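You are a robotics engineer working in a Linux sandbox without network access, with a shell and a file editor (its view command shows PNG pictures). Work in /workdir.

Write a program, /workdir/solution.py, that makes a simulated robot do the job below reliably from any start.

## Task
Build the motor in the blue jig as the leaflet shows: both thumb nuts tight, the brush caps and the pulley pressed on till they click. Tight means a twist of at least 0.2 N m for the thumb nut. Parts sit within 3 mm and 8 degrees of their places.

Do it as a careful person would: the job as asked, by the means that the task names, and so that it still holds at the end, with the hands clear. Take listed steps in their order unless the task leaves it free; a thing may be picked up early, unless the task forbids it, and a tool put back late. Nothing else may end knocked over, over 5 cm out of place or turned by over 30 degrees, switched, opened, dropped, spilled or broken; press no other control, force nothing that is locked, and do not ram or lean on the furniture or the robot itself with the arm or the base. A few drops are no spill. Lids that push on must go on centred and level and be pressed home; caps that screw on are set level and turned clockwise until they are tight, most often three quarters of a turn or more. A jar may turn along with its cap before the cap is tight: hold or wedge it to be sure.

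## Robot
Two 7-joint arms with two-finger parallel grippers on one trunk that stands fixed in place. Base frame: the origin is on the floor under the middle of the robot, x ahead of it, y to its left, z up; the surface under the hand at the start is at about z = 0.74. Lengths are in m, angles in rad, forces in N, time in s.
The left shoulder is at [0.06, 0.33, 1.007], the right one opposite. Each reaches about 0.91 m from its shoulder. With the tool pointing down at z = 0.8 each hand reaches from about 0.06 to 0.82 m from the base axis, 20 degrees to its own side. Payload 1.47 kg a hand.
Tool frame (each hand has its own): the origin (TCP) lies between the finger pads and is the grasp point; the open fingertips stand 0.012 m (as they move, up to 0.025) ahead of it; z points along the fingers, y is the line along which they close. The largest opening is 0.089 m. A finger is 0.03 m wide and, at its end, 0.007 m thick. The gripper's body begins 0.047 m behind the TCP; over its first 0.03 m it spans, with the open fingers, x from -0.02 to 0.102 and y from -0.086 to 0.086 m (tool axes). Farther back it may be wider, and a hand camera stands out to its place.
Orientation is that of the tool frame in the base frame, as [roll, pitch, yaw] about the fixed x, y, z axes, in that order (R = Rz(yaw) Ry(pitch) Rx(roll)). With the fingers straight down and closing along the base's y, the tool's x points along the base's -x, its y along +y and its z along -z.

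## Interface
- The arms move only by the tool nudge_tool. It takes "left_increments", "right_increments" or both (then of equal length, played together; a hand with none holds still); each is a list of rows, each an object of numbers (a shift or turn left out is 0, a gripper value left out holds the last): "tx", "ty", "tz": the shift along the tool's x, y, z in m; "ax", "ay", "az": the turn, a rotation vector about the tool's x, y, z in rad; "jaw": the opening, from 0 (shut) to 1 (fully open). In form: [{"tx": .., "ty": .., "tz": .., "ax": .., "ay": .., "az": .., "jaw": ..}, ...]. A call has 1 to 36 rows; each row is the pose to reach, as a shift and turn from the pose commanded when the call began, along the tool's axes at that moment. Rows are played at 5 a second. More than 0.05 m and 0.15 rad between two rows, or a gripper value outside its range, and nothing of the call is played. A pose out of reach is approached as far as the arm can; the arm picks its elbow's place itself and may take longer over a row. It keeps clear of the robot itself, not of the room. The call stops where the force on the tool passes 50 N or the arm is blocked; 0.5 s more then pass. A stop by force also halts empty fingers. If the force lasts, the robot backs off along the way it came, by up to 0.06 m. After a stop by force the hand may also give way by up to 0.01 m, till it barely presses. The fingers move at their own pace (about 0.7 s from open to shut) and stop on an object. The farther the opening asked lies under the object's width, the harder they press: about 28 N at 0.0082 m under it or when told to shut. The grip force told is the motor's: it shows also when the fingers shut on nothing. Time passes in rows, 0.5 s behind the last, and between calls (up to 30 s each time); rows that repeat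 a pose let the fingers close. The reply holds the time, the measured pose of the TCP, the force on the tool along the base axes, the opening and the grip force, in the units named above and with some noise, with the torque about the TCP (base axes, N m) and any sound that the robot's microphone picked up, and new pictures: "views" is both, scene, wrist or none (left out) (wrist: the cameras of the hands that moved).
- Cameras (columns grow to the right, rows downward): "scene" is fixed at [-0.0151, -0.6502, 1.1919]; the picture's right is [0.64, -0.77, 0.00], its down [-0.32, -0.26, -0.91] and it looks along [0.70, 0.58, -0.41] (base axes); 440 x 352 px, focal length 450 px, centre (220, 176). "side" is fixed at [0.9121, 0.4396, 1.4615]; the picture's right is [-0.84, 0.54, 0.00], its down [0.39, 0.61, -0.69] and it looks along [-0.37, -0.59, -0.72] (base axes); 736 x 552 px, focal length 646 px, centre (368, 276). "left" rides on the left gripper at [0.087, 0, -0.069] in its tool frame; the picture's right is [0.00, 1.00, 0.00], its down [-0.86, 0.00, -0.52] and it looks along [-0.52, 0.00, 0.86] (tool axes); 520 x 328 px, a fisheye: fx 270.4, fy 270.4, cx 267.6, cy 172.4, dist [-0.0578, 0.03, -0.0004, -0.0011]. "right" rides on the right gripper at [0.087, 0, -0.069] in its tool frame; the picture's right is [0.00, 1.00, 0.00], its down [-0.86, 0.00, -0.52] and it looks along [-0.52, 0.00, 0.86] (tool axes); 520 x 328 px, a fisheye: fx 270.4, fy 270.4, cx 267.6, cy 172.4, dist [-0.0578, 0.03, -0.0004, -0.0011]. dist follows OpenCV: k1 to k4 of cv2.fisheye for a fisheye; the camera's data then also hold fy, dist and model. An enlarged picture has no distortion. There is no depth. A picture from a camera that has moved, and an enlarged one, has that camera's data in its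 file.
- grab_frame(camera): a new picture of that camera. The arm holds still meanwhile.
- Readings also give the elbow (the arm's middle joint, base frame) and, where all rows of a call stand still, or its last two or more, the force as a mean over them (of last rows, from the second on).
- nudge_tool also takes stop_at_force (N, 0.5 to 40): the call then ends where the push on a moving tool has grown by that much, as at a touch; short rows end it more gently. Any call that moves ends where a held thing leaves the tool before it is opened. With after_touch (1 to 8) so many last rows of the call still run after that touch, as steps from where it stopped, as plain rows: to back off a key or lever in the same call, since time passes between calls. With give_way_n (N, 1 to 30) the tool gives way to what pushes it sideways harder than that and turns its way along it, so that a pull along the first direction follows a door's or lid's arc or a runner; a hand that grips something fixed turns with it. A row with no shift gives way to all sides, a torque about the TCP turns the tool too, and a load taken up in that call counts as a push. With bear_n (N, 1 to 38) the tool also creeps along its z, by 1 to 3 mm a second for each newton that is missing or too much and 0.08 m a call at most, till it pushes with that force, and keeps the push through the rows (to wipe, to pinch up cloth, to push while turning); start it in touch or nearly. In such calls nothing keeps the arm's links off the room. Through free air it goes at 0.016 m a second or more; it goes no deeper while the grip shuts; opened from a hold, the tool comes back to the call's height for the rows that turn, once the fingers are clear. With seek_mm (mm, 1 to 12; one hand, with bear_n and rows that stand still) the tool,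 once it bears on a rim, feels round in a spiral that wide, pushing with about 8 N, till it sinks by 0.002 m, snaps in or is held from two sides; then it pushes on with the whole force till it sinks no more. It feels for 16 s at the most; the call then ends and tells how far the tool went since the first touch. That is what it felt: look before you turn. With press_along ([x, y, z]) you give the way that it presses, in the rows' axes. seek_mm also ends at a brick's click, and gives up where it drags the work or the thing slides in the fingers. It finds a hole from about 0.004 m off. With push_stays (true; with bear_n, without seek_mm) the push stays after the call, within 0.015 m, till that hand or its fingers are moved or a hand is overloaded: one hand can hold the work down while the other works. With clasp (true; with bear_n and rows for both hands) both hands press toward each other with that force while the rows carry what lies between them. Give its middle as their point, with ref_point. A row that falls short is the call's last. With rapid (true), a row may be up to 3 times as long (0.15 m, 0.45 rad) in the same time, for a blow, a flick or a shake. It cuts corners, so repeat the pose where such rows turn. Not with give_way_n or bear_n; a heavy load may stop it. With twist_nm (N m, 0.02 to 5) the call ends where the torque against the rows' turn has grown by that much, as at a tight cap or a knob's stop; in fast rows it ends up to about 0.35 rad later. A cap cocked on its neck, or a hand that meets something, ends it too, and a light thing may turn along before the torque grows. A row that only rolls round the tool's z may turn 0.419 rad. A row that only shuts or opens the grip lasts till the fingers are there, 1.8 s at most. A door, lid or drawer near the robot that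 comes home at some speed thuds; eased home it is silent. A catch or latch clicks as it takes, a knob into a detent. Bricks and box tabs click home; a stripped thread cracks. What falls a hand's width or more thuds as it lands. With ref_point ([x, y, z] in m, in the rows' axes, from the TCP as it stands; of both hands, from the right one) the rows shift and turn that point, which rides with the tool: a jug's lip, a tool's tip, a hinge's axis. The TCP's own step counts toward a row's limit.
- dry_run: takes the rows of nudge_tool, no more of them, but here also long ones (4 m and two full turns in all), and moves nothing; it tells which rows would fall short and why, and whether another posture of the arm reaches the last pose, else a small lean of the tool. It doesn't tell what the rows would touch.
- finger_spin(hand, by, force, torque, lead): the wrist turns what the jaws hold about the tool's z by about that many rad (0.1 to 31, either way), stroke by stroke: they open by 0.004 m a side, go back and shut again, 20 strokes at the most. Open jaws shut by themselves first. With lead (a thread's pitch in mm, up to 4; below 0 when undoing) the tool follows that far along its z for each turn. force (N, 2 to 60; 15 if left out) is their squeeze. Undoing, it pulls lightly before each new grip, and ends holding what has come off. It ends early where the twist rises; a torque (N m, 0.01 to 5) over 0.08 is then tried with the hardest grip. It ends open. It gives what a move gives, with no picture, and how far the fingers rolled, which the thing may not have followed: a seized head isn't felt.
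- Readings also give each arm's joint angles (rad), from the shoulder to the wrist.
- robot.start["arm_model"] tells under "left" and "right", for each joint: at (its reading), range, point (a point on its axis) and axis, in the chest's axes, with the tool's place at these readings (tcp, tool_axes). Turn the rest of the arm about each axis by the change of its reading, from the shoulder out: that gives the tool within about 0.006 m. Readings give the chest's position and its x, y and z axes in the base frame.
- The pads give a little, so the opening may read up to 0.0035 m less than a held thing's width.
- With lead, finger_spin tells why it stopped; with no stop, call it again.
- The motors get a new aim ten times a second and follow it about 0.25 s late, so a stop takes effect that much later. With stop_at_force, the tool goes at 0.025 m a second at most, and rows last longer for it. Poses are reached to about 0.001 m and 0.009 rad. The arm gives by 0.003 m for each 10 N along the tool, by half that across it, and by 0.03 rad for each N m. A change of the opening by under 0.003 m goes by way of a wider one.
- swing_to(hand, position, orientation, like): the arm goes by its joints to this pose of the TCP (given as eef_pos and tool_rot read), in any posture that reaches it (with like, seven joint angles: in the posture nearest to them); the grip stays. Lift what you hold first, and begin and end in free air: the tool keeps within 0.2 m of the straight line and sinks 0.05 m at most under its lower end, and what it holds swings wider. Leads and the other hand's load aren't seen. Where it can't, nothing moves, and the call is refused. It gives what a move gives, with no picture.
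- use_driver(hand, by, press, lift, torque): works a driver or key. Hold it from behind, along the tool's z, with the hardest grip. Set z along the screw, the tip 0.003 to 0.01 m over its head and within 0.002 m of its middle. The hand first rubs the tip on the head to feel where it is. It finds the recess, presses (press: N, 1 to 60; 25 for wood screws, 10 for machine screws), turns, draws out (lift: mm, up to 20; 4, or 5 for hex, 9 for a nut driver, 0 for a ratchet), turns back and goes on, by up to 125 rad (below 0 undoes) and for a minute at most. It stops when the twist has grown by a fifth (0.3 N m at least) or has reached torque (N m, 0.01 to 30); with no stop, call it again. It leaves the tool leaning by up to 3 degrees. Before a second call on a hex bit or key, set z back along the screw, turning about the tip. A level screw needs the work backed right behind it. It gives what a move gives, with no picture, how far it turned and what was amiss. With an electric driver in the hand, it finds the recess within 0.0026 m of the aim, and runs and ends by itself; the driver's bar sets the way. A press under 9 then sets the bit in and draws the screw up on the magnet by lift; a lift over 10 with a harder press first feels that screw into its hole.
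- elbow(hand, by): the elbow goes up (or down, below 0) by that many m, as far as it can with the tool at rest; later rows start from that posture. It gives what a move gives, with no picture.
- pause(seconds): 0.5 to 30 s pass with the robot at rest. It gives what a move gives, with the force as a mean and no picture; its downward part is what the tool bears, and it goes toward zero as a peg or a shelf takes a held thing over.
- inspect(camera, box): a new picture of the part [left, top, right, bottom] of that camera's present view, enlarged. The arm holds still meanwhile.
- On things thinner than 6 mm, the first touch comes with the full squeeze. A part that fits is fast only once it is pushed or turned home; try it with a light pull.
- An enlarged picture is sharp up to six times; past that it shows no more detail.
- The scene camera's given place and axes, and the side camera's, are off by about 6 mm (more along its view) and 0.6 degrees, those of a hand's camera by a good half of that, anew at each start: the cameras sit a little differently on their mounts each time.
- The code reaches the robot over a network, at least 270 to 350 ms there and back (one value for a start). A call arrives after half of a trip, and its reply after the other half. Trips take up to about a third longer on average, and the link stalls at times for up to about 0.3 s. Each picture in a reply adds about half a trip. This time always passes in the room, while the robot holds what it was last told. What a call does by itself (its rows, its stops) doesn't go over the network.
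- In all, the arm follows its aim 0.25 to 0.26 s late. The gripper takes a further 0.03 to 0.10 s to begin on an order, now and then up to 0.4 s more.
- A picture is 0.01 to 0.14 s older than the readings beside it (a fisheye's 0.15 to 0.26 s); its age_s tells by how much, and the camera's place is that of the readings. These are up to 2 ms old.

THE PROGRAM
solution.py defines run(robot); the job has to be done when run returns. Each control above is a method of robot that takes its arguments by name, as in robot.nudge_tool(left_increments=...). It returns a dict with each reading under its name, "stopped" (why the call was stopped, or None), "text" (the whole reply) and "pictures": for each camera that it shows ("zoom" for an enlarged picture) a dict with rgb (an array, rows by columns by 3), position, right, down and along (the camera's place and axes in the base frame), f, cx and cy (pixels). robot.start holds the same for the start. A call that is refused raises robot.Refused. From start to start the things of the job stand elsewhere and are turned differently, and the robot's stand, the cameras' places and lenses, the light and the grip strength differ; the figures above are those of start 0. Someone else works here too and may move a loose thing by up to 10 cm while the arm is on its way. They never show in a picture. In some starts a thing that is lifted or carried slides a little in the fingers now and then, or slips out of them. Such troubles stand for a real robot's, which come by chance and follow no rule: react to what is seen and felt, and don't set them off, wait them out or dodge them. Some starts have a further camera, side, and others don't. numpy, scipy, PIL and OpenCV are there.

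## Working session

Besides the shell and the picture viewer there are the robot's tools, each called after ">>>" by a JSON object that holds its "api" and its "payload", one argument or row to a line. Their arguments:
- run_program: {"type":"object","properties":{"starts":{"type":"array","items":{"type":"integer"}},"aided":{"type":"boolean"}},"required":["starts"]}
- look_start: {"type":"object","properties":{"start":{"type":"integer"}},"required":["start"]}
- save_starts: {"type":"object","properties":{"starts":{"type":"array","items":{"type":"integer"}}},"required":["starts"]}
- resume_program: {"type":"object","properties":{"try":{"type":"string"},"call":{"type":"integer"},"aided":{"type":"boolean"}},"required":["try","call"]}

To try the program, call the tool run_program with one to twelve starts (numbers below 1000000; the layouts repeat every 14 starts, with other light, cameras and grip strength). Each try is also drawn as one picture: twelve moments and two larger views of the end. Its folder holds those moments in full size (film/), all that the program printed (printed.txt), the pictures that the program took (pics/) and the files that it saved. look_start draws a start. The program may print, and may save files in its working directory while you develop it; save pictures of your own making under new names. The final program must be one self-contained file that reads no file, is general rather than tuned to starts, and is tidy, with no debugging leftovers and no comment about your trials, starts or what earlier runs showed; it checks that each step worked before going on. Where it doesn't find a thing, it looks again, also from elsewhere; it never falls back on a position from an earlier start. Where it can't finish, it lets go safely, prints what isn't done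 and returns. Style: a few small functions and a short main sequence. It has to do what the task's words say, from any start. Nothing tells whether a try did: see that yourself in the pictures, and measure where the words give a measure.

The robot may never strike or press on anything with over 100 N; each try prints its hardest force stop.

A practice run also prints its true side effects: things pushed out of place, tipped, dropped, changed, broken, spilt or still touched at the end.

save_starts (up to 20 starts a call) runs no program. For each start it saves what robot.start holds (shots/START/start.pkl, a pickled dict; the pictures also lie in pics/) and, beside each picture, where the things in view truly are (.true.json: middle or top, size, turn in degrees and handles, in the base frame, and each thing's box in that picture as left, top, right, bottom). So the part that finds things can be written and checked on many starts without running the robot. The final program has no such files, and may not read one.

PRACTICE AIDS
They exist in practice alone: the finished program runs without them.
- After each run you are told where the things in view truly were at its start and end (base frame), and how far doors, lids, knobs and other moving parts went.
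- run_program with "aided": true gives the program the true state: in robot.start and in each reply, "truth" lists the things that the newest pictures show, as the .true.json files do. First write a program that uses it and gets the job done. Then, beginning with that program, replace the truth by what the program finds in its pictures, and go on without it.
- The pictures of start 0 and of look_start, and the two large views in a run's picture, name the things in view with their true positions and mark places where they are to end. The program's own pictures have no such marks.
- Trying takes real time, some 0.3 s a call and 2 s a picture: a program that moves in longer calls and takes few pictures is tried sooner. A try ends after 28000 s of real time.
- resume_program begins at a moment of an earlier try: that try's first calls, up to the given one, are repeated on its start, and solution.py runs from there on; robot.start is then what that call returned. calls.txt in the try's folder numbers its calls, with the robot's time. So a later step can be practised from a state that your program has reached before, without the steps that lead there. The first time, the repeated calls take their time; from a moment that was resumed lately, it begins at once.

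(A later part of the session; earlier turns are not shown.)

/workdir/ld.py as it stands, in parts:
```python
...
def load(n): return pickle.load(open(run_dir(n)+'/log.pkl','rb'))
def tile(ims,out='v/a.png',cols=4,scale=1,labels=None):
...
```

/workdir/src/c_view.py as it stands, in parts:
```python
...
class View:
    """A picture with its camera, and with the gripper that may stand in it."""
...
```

>>> {"api": "run_program", "payload": {
  "starts": [2,3,4,5,6,8,9,10,11,12,13],
  "aided": true
}}

```text
start 2: the program ran to its end; ended at 114 s after 72 calls; force stops 0; side effects: none; picture: runs/009_start2/film.png
truly, at the start (base frame, m): studded end bell middle [0.425, 0.087, 0.8], turned 112.0 degrees; bronze bush middle [0.517, -0.183, 0.749], turned -121.0 degrees; bronze bush middle [0.688, -0.231, 0.749], turned 60.0 degrees; oil ring middle [0.54, 0.018, 0.744], turned -86.0 degrees; oil ring middle [0.78, 0.217, 0.744], turned 147.0 degrees; field ring middle [0.59, 0.09, 0.766], turned 5.0 degrees; armature middle [0.75, -0.008, 0.799], turned 77.0 degrees; stud sleeve middle [0.699, 0.097, 0.785], turned -90.0 degrees; stud sleeve middle [0.699, 0.039, 0.785], turned -90.0 degrees; thrust collar middle [0.619, -0.205, 0.744], turned -49.0 degrees; top end bell middle [0.443, -0.061, 0.764], turned 77.0 degrees; thick washer middle [0.671, -0.061, 0.744], turned -29.0 degrees; brush cartridge middle [0.552, -0.306, 0.75], turned 82.0 degrees; thick washer middle [0.427, -0.398, 0.744], turned -154.0 degrees; brush cartridge middle [0.443, -0.2, 0.75], turned 8.0 degrees; thumb nut middle [0.764, -0.336, 0.747], turned -64.0 degrees
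truly, at the end (base frame, m): studded end bell middle [0.425, 0.087, 0.8], turned 112.0 degrees; bronze bush middle [0.517, -0.183, 0.749], turned -121.0 degrees; bronze bush middle [0.688, -0.231, 0.749], turned 60.0 degrees; oil ring middle [0.54, 0.018, 0.744], turned -86.0 degrees; oil ring middle [0.78, 0.217, 0.744], turned 147.0 degrees; field ring middle [0.59, 0.09, 0.766], turned 5.0 degrees; armature middle [0.75, -0.008, 0.799], turned 77.0 degrees; stud sleeve middle [0.699, 0.097, 0.785], turned -90.0 degrees; stud sleeve middle [0.699, 0.039, 0.785], turned -90.0 degrees; thrust collar middle [0.619, -0.205, 0.744], turned -49.0 degrees; top end bell middle [0.443, -0.061, 0.764], turned 77.0 degrees; thick washer middle [0.671, -0.061, 0.744], turned -29.0 degrees; brush cartridge middle [0.552, -0.306, 0.75], turned 82.0 degrees; thick washer middle [0.427, -0.398, 0.744], turned -154.0 degrees; brush cartridge middle [0.443, -0.2, 0.75], turned 8.0 degrees; thumb nut middle [0.764, -0.336, 0.747], turned -64.0 degrees

start 3: the program ran to its end; ended at 110 s after 72 calls; force stops 0; side effects: none; picture: runs/009_start3/film.png
truly, at the start (base frame, m): studded end bell middle [0.422, 0.095, 0.8], turned 25.0 degrees; bronze bush middle [0.516, 0.117, 0.749], turned -18.0 degrees; bronze bush middle [0.533, 0.065, 0.749], turned -71.0 degrees; oil ring middle [0.756, 0.272, 0.744], turned -1.0 degrees; oil ring middle [0.781, 0.176, 0.744], turned -141.0 degrees; field ring middle [0.635, 0.17, 0.766], turned 98.0 degrees; armature middle [0.392, -0.029, 0.799], turned 136.0 degrees; stud sleeve middle [0.699, 0.147, 0.785], turned -90.0 degrees; stud sleeve middle [0.699, 0.089, 0.785], turned -90.0 degrees; thrust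 collar middle [0.596, 0.031, 0.744], turned -123.0 degrees; top end bell middle [0.453, -0.214, 0.764], turned -159.0 degrees; thick washer middle [0.64, -0.178, 0.744], turned 34.0 degrees; brush cartridge middle [0.468, -0.026, 0.75], turned 97.0 degrees; thick washer middle [0.732, -0.221, 0.744], turned -5.0 degrees; brush cartridge middle [0.502, -0.038, 0.75], turned -157.0 degrees; thumb nut middle [0.57, -0.28, 0.747], turned -149.0 degrees
truly, at the end (base frame, m): studded end bell middle [0.422, 0.095, 0.8], turned 25.0 degrees; bronze bush middle [0.516, 0.117, 0.749], turned -18.0 degrees; bronze bush middle [0.533, 0.065, 0.749], turned -71.0 degrees; oil ring middle [0.756, 0.272, 0.744], turned -1.0 degrees; oil ring middle [0.781, 0.176, 0.744], turned -141.0 degrees; field ring middle [0.635, 0.17, 0.766], turned 98.0 degrees; armature middle [0.392, -0.029, 0.799], turned 136.0 degrees; stud sleeve middle [0.699, 0.147, 0.785], turned -90.0 degrees; stud sleeve middle [0.699, 0.089, 0.785], turned -90.0 degrees; thrust collar middle [0.596, 0.031, 0.744], turned -123.0 degrees; top end bell middle [0.453, -0.214, 0.764], turned -159.0 degrees; thick washer middle [0.64, -0.178, 0.744], turned 34.0 degrees; brush cartridge middle [0.468, -0.026, 0.75], turned 97.0 degrees; thick washer middle [0.732, -0.221, 0.744], turned -5.0 degrees; brush cartridge middle [0.502, -0.038, 0.75], turned -157.0 degrees; thumb nut middle [0.57, -0.28, 0.747], turned -149.0 degrees

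start 4: the program ran to its end; ended at 107 s after 72 calls; force stops 0; side effects: none; picture: runs/009_start4/film.png
truly, at the start (base frame, m): studded end bell middle [0.394, 0.241, 0.8], turned -91.0 degrees; bronze bush middle [0.342, 0.013, 0.749], turned -88.0 degrees; bronze bush middle [0.68, 0.032, 0.749], turned 100.0 degrees; oil ring middle [0.398, -0.003, 0.744], turned 53.0 degrees; oil ring middle [0.597, 0.253, 0.744], turned -65.0 degrees; field ring middle [0.555, 0.134, 0.766], turned -93.0 degrees; armature middle [0.701, 0.341, 0.799], turned -63.0 degrees; stud sleeve middle [0.699, 0.197, 0.785], turned -90.0 degrees; stud sleeve middle [0.699, 0.139, 0.785], turned -90.0 degrees; thrust collar middle [0.524, 0.292, 0.744], turned -15.0 degrees; top end bell middle [0.543, -0.171, 0.764], turned -56.0 degrees; thick washer middle [0.442, -0.333, 0.744], turned 176.0 degrees; brush cartridge middle [0.664, -0.231, 0.75], turned -50.0 degrees; thick washer middle [0.771, -0.289, 0.744], turned 51.0 degrees; brush cartridge middle [0.489, -0.003, 0.75], turned -4.0 degrees; thumb nut middle [0.485, 0.215, 0.747], turned 65.0 degrees
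truly, at the end (base frame, m): studded end bell middle [0.394, 0.241, 0.8], turned -91.0 degrees; bronze bush middle [0.342, 0.013, 0.749], turned -88.0 degrees; bronze bush middle [0.68, 0.032, 0.749], turned 100.0 degrees; oil ring middle [0.398, -0.003, 0.744], turned 53.0 degrees; oil ring middle [0.597, 0.253, 0.744], turned -65.0 degrees; field ring middle [0.555, 0.134, 0.766], turned -93.0 degrees; armature middle [0.701, 0.341, 0.799], turned -63.0 degrees; stud sleeve middle [0.699, 0.197, 0.785], turned -90.0 degrees; stud sleeve middle [0.699, 0.139, 0.785], turned -90.0 degrees; thrust collar middle [0.524, 0.292, 0.744], turned -15.0 degrees; top end bell middle [0.543, -0.171, 0.764], turned -56.0 degrees; thick washer middle [0.442, -0.333, 0.744], turned 176.0 degrees; brush cartridge middle [0.664, -0.231, 0.75], turned -50.0 degrees; thick washer middle [0.771, -0.289, 0.744], turned 51.0 degrees; brush cartridge middle [0.489, -0.003, 0.75], turned -4.0 degrees; thumb nut middle [0.485, 0.215, 0.747], turned 65.0 degrees

start 5: the program ran to its end; ended at 108 s after 72 calls; force stops 0; side effects: none; picture: runs/009_start5/film.png
truly, at the start (base frame, m): studded end bell middle [0.381, 0.237, 0.8], turned 161.0 degrees; bronze bush middle [0.422, 0.057, 0.749], turned 12.0 degrees; bronze bush middle [0.714, 0.121, 0.749], turned -15.0 degrees; oil ring middle [0.555, 0.239, 0.744], turned -101.0 degrees; oil ring middle [0.625, 0.17, 0.744], turned -94.0 degrees; field ring middle [0.337, 0.131, 0.766], turned 53.0 degrees; armature middle [0.58, 0.044, 0.809], turned -115.0 degrees; stud sleeve middle [0.699, 0.247, 0.785], turned -90.0 degrees; stud sleeve middle [0.699, 0.189, 0.785], turned -90.0 degrees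; thrust collar middle [0.647, 0.012, 0.744], turned -136.0 degrees; top end bell middle [0.429, -0.099, 0.764], turned -87.0 degrees; thick washer middle [0.69, 0.006, 0.744], turned -178.0 degrees; brush cartridge middle [0.496, -0.259, 0.75], turned -79.0 degrees; thick washer middle [0.594, -0.164, 0.744], turned 163.0 degrees; brush cartridge middle [0.622, -0.053, 0.75], turned -33.0 degrees; thumb nut middle [0.751, -0.055, 0.747], turned -50.0 degrees
truly, at the end (base frame, m): studded end bell middle [0.381, 0.237, 0.8], turned 161.0 degrees; bronze bush middle [0.422, 0.057, 0.749], turned 12.0 degrees; bronze bush middle [0.714, 0.121, 0.749], turned -15.0 degrees; oil ring middle [0.555, 0.239, 0.744], turned -101.0 degrees; oil ring middle [0.625, 0.17, 0.744], turned -94.0 degrees; field ring middle [0.337, 0.131, 0.766], turned 53.0 degrees; armature middle [0.58, 0.044, 0.809], turned -115.0 degrees; stud sleeve middle [0.699, 0.247, 0.785], turned -90.0 degrees; stud sleeve middle [0.699, 0.189, 0.785], turned -90.0 degrees; thrust collar middle [0.647, 0.012, 0.744], turned -136.0 degrees; top end bell middle [0.429, -0.099, 0.764], turned -87.0 degrees; thick washer middle [0.69, 0.006, 0.744], turned -178.0 degrees; brush cartridge middle [0.496, -0.259, 0.75], turned -79.0 degrees; thick washer middle [0.594, -0.164, 0.744], turned 163.0 degrees; brush cartridge middle [0.622, -0.053, 0.75], turned -33.0 degrees; thumb nut middle [0.751, -0.055, 0.747], turned -50.0 degrees

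start 6: the program ran to its end; ended at 114 s after 72 calls; force stops 0; side effects: none; picture: runs/009_start6/film.png
truly, at the start (base frame, m): studded end bell middle [0.371, 0.205, 0.8], turned -97.0 degrees; bronze bush middle [0.609, 0.307, 0.749], turned -171.0 degrees; bronze bush middle [0.823, 0.259, 0.749], turned 100.0 degrees; oil ring middle [0.799, 0.363, 0.744], turned -127.0 degrees; oil ring middle [0.662, 0.083, 0.744], turned -12.0 degrees; field ring middle [0.406, 0.088, 0.766], turned -106.0 degrees; armature middle [0.605, 0.184, 0.799], turned -101.0 degrees; stud sleeve middle [0.699, 0.247, 0.785], turned -90.0 degrees; stud sleeve middle [0.699, 0.189, 0.785], turned -90.0 degrees; thrust collar middle [0.589, 0.359, 0.744], turned 108.0 degrees; top end bell middle [0.447, -0.035, 0.764], turned 67.0 degrees; thick washer middle [0.575, -0.177, 0.744], turned 109.0 degrees; brush cartridge middle [0.623, -0.145, 0.75], turned -132.0 degrees; thick washer middle [0.56, -0.129, 0.744], turned 158.0 degrees; brush cartridge middle [0.629, -0.179, 0.75], turned 84.0 degrees; thumb nut middle [0.57, -0.068, 0.747], turned 164.0 degrees
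truly, at the end (base frame, m): studded end bell middle [0.371, 0.205, 0.8], turned -97.0 degrees; bronze bush middle [0.609, 0.307, 0.749], turned -171.0 degrees; bronze bush middle [0.823, 0.259, 0.749], turned 100.0 degrees; oil ring middle [0.799, 0.363, 0.744], turned -127.0 degrees; oil ring middle [0.662, 0.083, 0.744], turned -12.0 degrees; field ring middle [0.406, 0.088, 0.766], turned -106.0 degrees; armature middle [0.605, 0.184, 0.799], turned -101.0 degrees; stud sleeve middle [0.699, 0.247, 0.785], turned -90.0 degrees; stud sleeve middle [0.699, 0.189, 0.785], turned -90.0 degrees; thrust collar middle [0.589, 0.359, 0.744], turned 108.0 degrees; top end bell middle [0.447, -0.035, 0.764], turned 67.0 degrees; thick washer middle [0.575, -0.177, 0.744], turned 109.0 degrees; brush cartridge middle [0.623, -0.145, 0.75], turned -132.0 degrees; thick washer middle [0.56, -0.129, 0.744], turned 158.0 degrees; brush cartridge middle [0.629, -0.179, 0.75], turned 84.0 degrees; thumb nut middle [0.57, -0.068, 0.747], turned 164.0 degrees

start 8: the program ran to its end; ended at 113 s after 72 calls; force stops 0; side effects: none; picture: runs/009_start8/film.png
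truly, at the start (base frame, m): studded end bell middle [0.535, 0.014, 0.8], turned -128.0 degrees; bronze bush middle [0.672, -0.186, 0.749], turned -171.0 degrees; bronze bush middle [0.425, -0.097, 0.749], turned -19.0 degrees; oil ring middle [0.371, 0.05, 0.744], turned 133.0 degrees; oil ring middle [0.758, 0.17, 0.744], turned -160.0 degrees; field ring middle [0.458, 0.13, 0.766], turned -84.0 degrees; armature middle [0.563, 0.162, 0.799], turned -100.0 degrees; stud sleeve middle [0.699, 0.047, 0.785], turned -90.0 degrees; stud sleeve middle [0.699, -0.011, 0.785], turned -90.0 degrees; thrust collar middle [0.537, -0.252, 0.744], turned 103.0 degrees; top end bell middle [0.429, -0.449, 0.764], turned -147.0 degrees; thick washer middle [0.753, -0.47, 0.744], turned -148.0 degrees; brush cartridge middle [0.691, -0.127, 0.75], turned -139.0 degrees; thick washer middle [0.582, -0.44, 0.744], turned -136.0 degrees; brush cartridge middle [0.659, -0.362, 0.75], turned 158.0 degrees; thumb nut middle [0.384, -0.19, 0.747], turned 153.0 degrees
truly, at the end (base frame, m): studded end bell middle [0.535, 0.014, 0.8], turned -128.0 degrees; bronze bush middle [0.672, -0.186, 0.749], turned -171.0 degrees; bronze bush middle [0.425, -0.097, 0.749], turned -19.0 degrees; oil ring middle [0.371, 0.05, 0.744], turned 133.0 degrees; oil ring middle [0.758, 0.17, 0.744], turned -160.0 degrees; field ring middle [0.458, 0.13, 0.766], turned -84.0 degrees; armature middle [0.563, 0.162, 0.799], turned -100.0 degrees; stud sleeve middle [0.699, 0.047, 0.785], turned -90.0 degrees; stud sleeve middle [0.699, -0.011, 0.785], turned -90.0 degrees; thrust collar middle [0.537, -0.252, 0.744], turned 103.0 degrees; top end bell middle [0.429, -0.449, 0.764], turned -147.0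 degrees; thick washer middle [0.753, -0.47, 0.744], turned -148.0 degrees; brush cartridge middle [0.691, -0.127, 0.75], turned -139.0 degrees; thick washer middle [0.582, -0.44, 0.744], turned -136.0 degrees; brush cartridge middle [0.659, -0.362, 0.75], turned 158.0 degrees; thumb nut middle [0.384, -0.19, 0.747], turned 153.0 degrees

start 9: the program ran to its end; ended at 111 s after 72 calls; force stops 0; side effects: none; picture: runs/009_start9/film.png
truly, at the start (base frame, m): studded end bell middle [0.44, 0.014, 0.8], turned -19.0 degrees; bronze bush middle [0.673, 0.342, 0.749], turned -77.0 degrees; bronze bush middle [0.689, -0.026, 0.749], turned -84.0 degrees; oil ring middle [0.585, 0.13, 0.744], turned 77.0 degrees; oil ring middle [0.811, 0.346, 0.744], turned -89.0 degrees; field ring middle [0.418, 0.285, 0.766], turned 141.0 degrees; armature middle [0.374, 0.113, 0.799], turned 94.0 degrees; stud sleeve middle [0.699, 0.197, 0.785], turned -90.0 degrees; stud sleeve middle [0.699, 0.139, 0.785], turned -90.0 degrees; thrust collar middle [0.639, 0.079, 0.744], turned 153.0 degrees; top end bell middle [0.526, -0.162, 0.764], turned 19.0 degrees; thick washer middle [0.383, -0.079, 0.744], turned 126.0 degrees; brush cartridge middle [0.729, 0.035, 0.75], turned -175.0 degrees; thick washer middle [0.73, -0.073, 0.744], turned -127.0 degrees; brush cartridge middle [0.697, -0.199, 0.75], turned 146.0 degrees; thumb nut middle [0.5, 0.221, 0.747], turned 137.0 degrees
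truly, at the end (base frame, m): studded end bell middle [0.44, 0.014, 0.8], turned -19.0 degrees; bronze bush middle [0.673, 0.342, 0.749], turned -77.0 degrees; bronze bush middle [0.689, -0.026, 0.749], turned -84.0 degrees; oil ring middle [0.585, 0.13, 0.744], turned 77.0 degrees; oil ring middle [0.811, 0.346, 0.744], turned -89.0 degrees; field ring middle [0.418, 0.285, 0.766], turned 141.0 degrees; armature middle [0.374, 0.113, 0.799], turned 94.0 degrees; stud sleeve middle [0.699, 0.197, 0.785], turned -90.0 degrees; stud sleeve middle [0.699, 0.139, 0.785], turned -90.0 degrees; thrust collar middle [0.639, 0.079, 0.744], turned 153.0 degrees; top end bell middle [0.526, -0.162, 0.764], turned 19.0 degrees; thick washer middle [0.383, -0.079, 0.744], turned 126.0 degrees; brush cartridge middle [0.729, 0.035, 0.75], turned -175.0 degrees; thick washer middle [0.73, -0.073, 0.744], turned -127.0 degrees; brush cartridge middle [0.697, -0.199, 0.75], turned 146.0 degrees; thumb nut middle [0.5, 0.221, 0.747], turned 137.0 degrees

start 10: the program ran to its end; ended at 114 s after 72 calls; force stops 0; side effects: none; picture: runs/009_start10/film.png
truly, at the start (base frame, m): studded end bell middle [0.472, -0.158, 0.8], turned -38.0 degrees; bronze bush middle [0.377, 0.032, 0.749], turned -9.0 degrees; bronze bush middle [0.794, -0.128, 0.749], turned 107.0 degrees; oil ring middle [0.84, 0.139, 0.744], turned -171.0 degrees; oil ring middle [0.455, 0.15, 0.744], turned -40.0 degrees; field ring middle [0.588, 0.05, 0.766], turned -78.0 degrees; armature middle [0.666, 0.064, 0.799], turned 143.0 degrees; stud sleeve middle [0.749, -0.003, 0.785], turned -90.0 degrees; stud sleeve middle [0.749, -0.061, 0.785], turned -90.0 degrees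; thrust collar middle [0.812, -0.298, 0.744], turned -180.0 degrees; top end bell middle [0.522, -0.32, 0.764], turned 45.0 degrees; thick washer middle [0.633, -0.291, 0.744], turned 118.0 degrees; brush cartridge middle [0.688, -0.167, 0.75], turned 171.0 degrees; thick washer middle [0.715, -0.264, 0.744], turned 52.0 degrees; brush cartridge middle [0.648, -0.364, 0.75], turned 6.0 degrees; thumb nut middle [0.744, -0.358, 0.747], turned 52.0 degrees
truly, at the end (base frame, m): studded end bell middle [0.472, -0.158, 0.8], turned -38.0 degrees; bronze bush middle [0.377, 0.032, 0.749], turned -9.0 degrees; bronze bush middle [0.794, -0.128, 0.749], turned 107.0 degrees; oil ring middle [0.84, 0.139, 0.744], turned -171.0 degrees; oil ring middle [0.455, 0.15, 0.744], turned -40.0 degrees; field ring middle [0.588, 0.05, 0.766], turned -78.0 degrees; armature middle [0.666, 0.064, 0.799], turned 143.0 degrees; stud sleeve middle [0.749, -0.003, 0.785], turned -90.0 degrees; stud sleeve middle [0.749, -0.061, 0.785], turned -90.0 degrees; thrust collar middle [0.812, -0.298, 0.744], turned -180.0 degrees; top end bell middle [0.522, -0.32, 0.764], turned 45.0 degrees; thick washer middle [0.633, -0.291, 0.744], turned 118.0 degrees; brush cartridge middle [0.688, -0.167, 0.75], turned 171.0 degrees; thick washer middle [0.715, -0.264, 0.744], turned 52.0 degrees; brush cartridge middle [0.648, -0.364, 0.75], turned 6.0 degrees; thumb nut middle [0.744, -0.358, 0.747], turned 52.0 degrees

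start 11: the program ran to its end; ended at 113 s after 72 calls; force stops 0; side effects: none; picture: runs/009_start11/film.png
truly, at the start (base frame, m): studded end bell middle [0.424, -0.058, 0.8], turned -67.0 degrees; bronze bush middle [0.598, 0.074, 0.749], turned -142.0 degrees; bronze bush middle [0.539, 0.021, 0.749], turned -92.0 degrees; oil ring middle [0.764, 0.209, 0.744], turned -115.0 degrees; oil ring middle [0.361, 0.147, 0.744], turned 107.0 degrees; field ring middle [0.49, 0.141, 0.766], turned 59.0 degrees; armature middle [0.608, 0.136, 0.799], turned 112.0 degrees; stud sleeve middle [0.699, 0.097, 0.785], turned -90.0 degrees; stud sleeve middle [0.699, 0.039, 0.785], turned -90.0 degrees; thrust collar middle [0.659, 0.104, 0.744], turned 115.0 degrees; top end bell middle [0.452, -0.215, 0.764], turned 98.0 degrees; thick washer middle [0.47, -0.362, 0.744], turned 85.0 degrees; brush cartridge middle [0.613, -0.176, 0.75], turned -52.0 degrees; thick washer middle [0.492, -0.319, 0.744], turned 180.0 degrees; brush cartridge middle [0.641, -0.116, 0.75], turned 171.0 degrees; thumb nut middle [0.688, -0.269, 0.747], turned 117.0 degrees
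truly, at the end (base frame, m): studded end bell middle [0.424, -0.058, 0.8], turned -67.0 degrees; bronze bush middle [0.598, 0.074, 0.749], turned -142.0 degrees; bronze bush middle [0.539, 0.021, 0.749], turned -92.0 degrees; oil ring middle [0.764, 0.209, 0.744], turned -115.0 degrees; oil ring middle [0.361, 0.147, 0.744], turned 107.0 degrees; field ring middle [0.49, 0.141, 0.766], turned 59.0 degrees; armature middle [0.608, 0.136, 0.799], turned 112.0 degrees; stud sleeve middle [0.699, 0.097, 0.785], turned -90.0 degrees; stud sleeve middle [0.699, 0.039, 0.785], turned -90.0 degrees; thrust collar middle [0.659, 0.104, 0.744], turned 115.0 degrees; top end bell middle [0.452, -0.215, 0.764], turned 98.0 degrees; thick washer middle [0.47, -0.362, 0.744], turned 85.0 degrees; brush cartridge middle [0.613, -0.176, 0.75], turned -52.0 degrees; thick washer middle [0.492, -0.319, 0.744], turned 180.0 degrees; brush cartridge middle [0.641, -0.116, 0.75], turned 171.0 degrees; thumb nut middle [0.688, -0.269, 0.747], turned 117.0 degrees

start 12: the program ran to its end; ended at 110 s after 72 calls; force stops 0; side effects: none; picture: runs/009_start12/film.png
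truly, at the start (base frame, m): studded end bell middle [0.463, 0.077, 0.8], turned -99.0 degrees; bronze bush middle [0.567, 0.25, 0.749], turned 70.0 degrees; bronze bush middle [0.655, 0.318, 0.749], turned -92.0 degrees; oil ring middle [0.562, 0.193, 0.744], turned -11.0 degrees; oil ring middle [0.788, -0.011, 0.744], turned -141.0 degrees; field ring middle [0.461, 0.229, 0.766], turned -61.0 degrees; armature middle [0.794, 0.208, 0.799], turned -87.0 degrees; stud sleeve middle [0.749, 0.197, 0.785], turned -90.0 degrees; stud sleeve middle [0.749, 0.139, 0.785], turned -90.0 degrees; thrust collar middle [0.715, -0.129, 0.744], turned 141.0 degrees; top end bell middle [0.615, -0.135, 0.764], turned -90.0 degrees; thick washer middle [0.375, -0.059, 0.744], turned -35.0 degrees; brush cartridge middle [0.522, -0.016, 0.75], turned -51.0 degrees; thick washer middle [0.576, -0.267, 0.744], turned 126.0 degrees; brush cartridge middle [0.734, 0.01, 0.75], turned 106.0 degrees; thumb nut middle [0.756, -0.291, 0.747], turned 40.0 degrees
truly, at the end (base frame, m): studded end bell middle [0.463, 0.077, 0.8], turned -99.0 degrees; bronze bush middle [0.567, 0.25, 0.749], turned 70.0 degrees; bronze bush middle [0.655, 0.318, 0.749], turned -92.0 degrees; oil ring middle [0.562, 0.193, 0.744], turned -11.0 degrees; oil ring middle [0.788, -0.011, 0.744], turned -141.0 degrees; field ring middle [0.461, 0.229, 0.766], turned -61.0 degrees; armature middle [0.794, 0.208, 0.799], turned -87.0 degrees; stud sleeve middle [0.749, 0.197, 0.785], turned -90.0 degrees; stud sleeve middle [0.749, 0.139, 0.785], turned -90.0 degrees; thrust collar middle [0.715, -0.129, 0.744], turned 141.0 degrees; top end bell middle [0.615, -0.135, 0.764], turned -90.0 degrees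; thick washer middle [0.375, -0.059, 0.744], turned -35.0 degrees; brush cartridge middle [0.522, -0.016, 0.75], turned -51.0 degrees; thick washer middle [0.576, -0.267, 0.744], turned 126.0 degrees; brush cartridge middle [0.734, 0.01, 0.75], turned 106.0 degrees; thumb nut middle [0.756, -0.291, 0.747], turned 40.0 degrees

start 13: the program ran to its end; ended at 111 s after 72 calls; force stops 0; side effects: none; picture: runs/009_start13/film.png
truly, at the start (base frame, m): studded end bell middle [0.597, 0.143, 0.8], turned 172.0 degrees; bronze bush middle [0.401, -0.039, 0.749], turned -3.0 degrees; bronze bush middle [0.44, 0.047, 0.749], turned -102.0 degrees; oil ring middle [0.762, 0.295, 0.744], turned 73.0 degrees; oil ring middle [0.453, -0.006, 0.744], turned 166.0 degrees; field ring middle [0.484, 0.285, 0.766], turned 40.0 degrees; armature middle [0.75, 0.246, 0.799], turned 143.0 degrees; stud sleeve middle [0.699, 0.197, 0.785], turned -90.0 degrees; stud sleeve middle [0.699, 0.139, 0.785], turned -90.0 degrees; thrust collar middle [0.763, -0.112, 0.744], turned -90.0 degrees; top end bell middle [0.541, -0.172, 0.764], turned -85.0 degrees; thick washer middle [0.593, -0.075, 0.744], turned 143.0 degrees; brush cartridge middle [0.713, -0.113, 0.75], turned 174.0 degrees; thick washer middle [0.661, -0.108, 0.744], turned -78.0 degrees; brush cartridge middle [0.451, -0.27, 0.75], turned -101.0 degrees; thumb nut middle [0.466, -0.075, 0.747], turned -172.0 degrees
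truly, at the end (base frame, m): studded end bell middle [0.597, 0.143, 0.8], turned 172.0 degrees; bronze bush middle [0.401, -0.039, 0.749], turned -3.0 degrees; bronze bush middle [0.44, 0.047, 0.749], turned -102.0 degrees; oil ring middle [0.762, 0.295, 0.744], turned 73.0 degrees; oil ring middle [0.453, -0.006, 0.744], turned 166.0 degrees; field ring middle [0.484, 0.285, 0.766], turned 40.0 degrees; armature middle [0.75, 0.246, 0.799], turned 143.0 degrees; stud sleeve middle [0.699, 0.197, 0.785], turned -90.0 degrees; stud sleeve middle [0.699, 0.139, 0.785], turned -90.0 degrees; thrust collar middle [0.763, -0.112, 0.744], turned -90.0 degrees; top end bell middle [0.541, -0.172, 0.764], turned -85.0 degrees; thick washer middle [0.593, -0.075, 0.744], turned 143.0 degrees; brush cartridge middle [0.713, -0.113, 0.75], turned 174.0 degrees; thick washer middle [0.661, -0.108, 0.744], turned -78.0 degrees; brush cartridge middle [0.451, -0.27, 0.75], turned -101.0 degrees; thumb nut middle [0.466, -0.075, 0.747], turned -172.0 degrees
```

```bash
cd /workdir; for d in $(ls -d runs/009*); do echo $d $(grep -v "cal \|survey " $d/out.txt | cut -c1-200); done; cat >> ld.py <<'E'
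def views(d):
    import lib
    out=[]
    with open(d+'/views.pkl','rb') as f:
        while True:
            try: q,c,t,o=pickle.load(f)
            except EOFError: break
            out.append((q,c,t,o))
    class L:
        def __len__(s): return len(out)
        def __getitem__(s,i):
            if isinstance(i,slice): return [s[k] for k in range(len(out))[i]]
            q,c,t,o=out[i]; v=lib.View(dict(q,rgb=cv2.imdecode(q['rgb'],1)[...,::-1]),c,t,o); v.n=i; return v
    return L()
def u8(a): return np.ascontiguousarray(np.clip(a,0,255).astype(np.uint8))
E
python3 -c "
from ld import *
V=views('runs/008_start7'); tile([u8(V[i].rgb) for i in (11,12,13,14,25,26,28,32,35)],cols=3)"
```

```text
runs/009_start10 [0 c0 v2] jig [ 610. -201. 750.] 2.87 [113 c72 v36] real 172.5
runs/009_start11 [0 c0 v2] jig [559. -96. 750.] 2.85 [112 c72 v36] real 152.09
runs/009_start12 [0 c0 v2] jig [613. 9. 750.] 2.84 [109 c72 v36] real 181.45
runs/009_start13 [0 c0 v2] jig [559. 6. 750.] 2.96 [110 c72 v36] real 171.96
runs/009_start2 [0 c0 v2] jig [562. -96. 750.] 2.87 [113 c72 v36] real 190.23
runs/009_start3 [0 c0 v2] jig [556. -48. 750.] 2.78 [109 c72 v36] real 178.66
runs/009_start4 [0 c0 v2] jig [559. -3. 750.] 2.86 [106 c72 v36] real 155.82
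runs/009_start5 [0 c0 v2] jig [562. 57. 750.] 2.69 [108 c72 v36] real 180.13
runs/009_start6 [0 c0 v2] jig [562. 54. 750.] 2.77 [113 c72 v36] real 170.98
runs/009_start8 [0 c0 v2] jig [ 562. -150. 750.] 2.92 [112 c72 v36] real 152.08
runs/009_start9 [0 c0 v2] jig [568. 6. 750.] 2.79 [111 c72 v36] real 171.83
```

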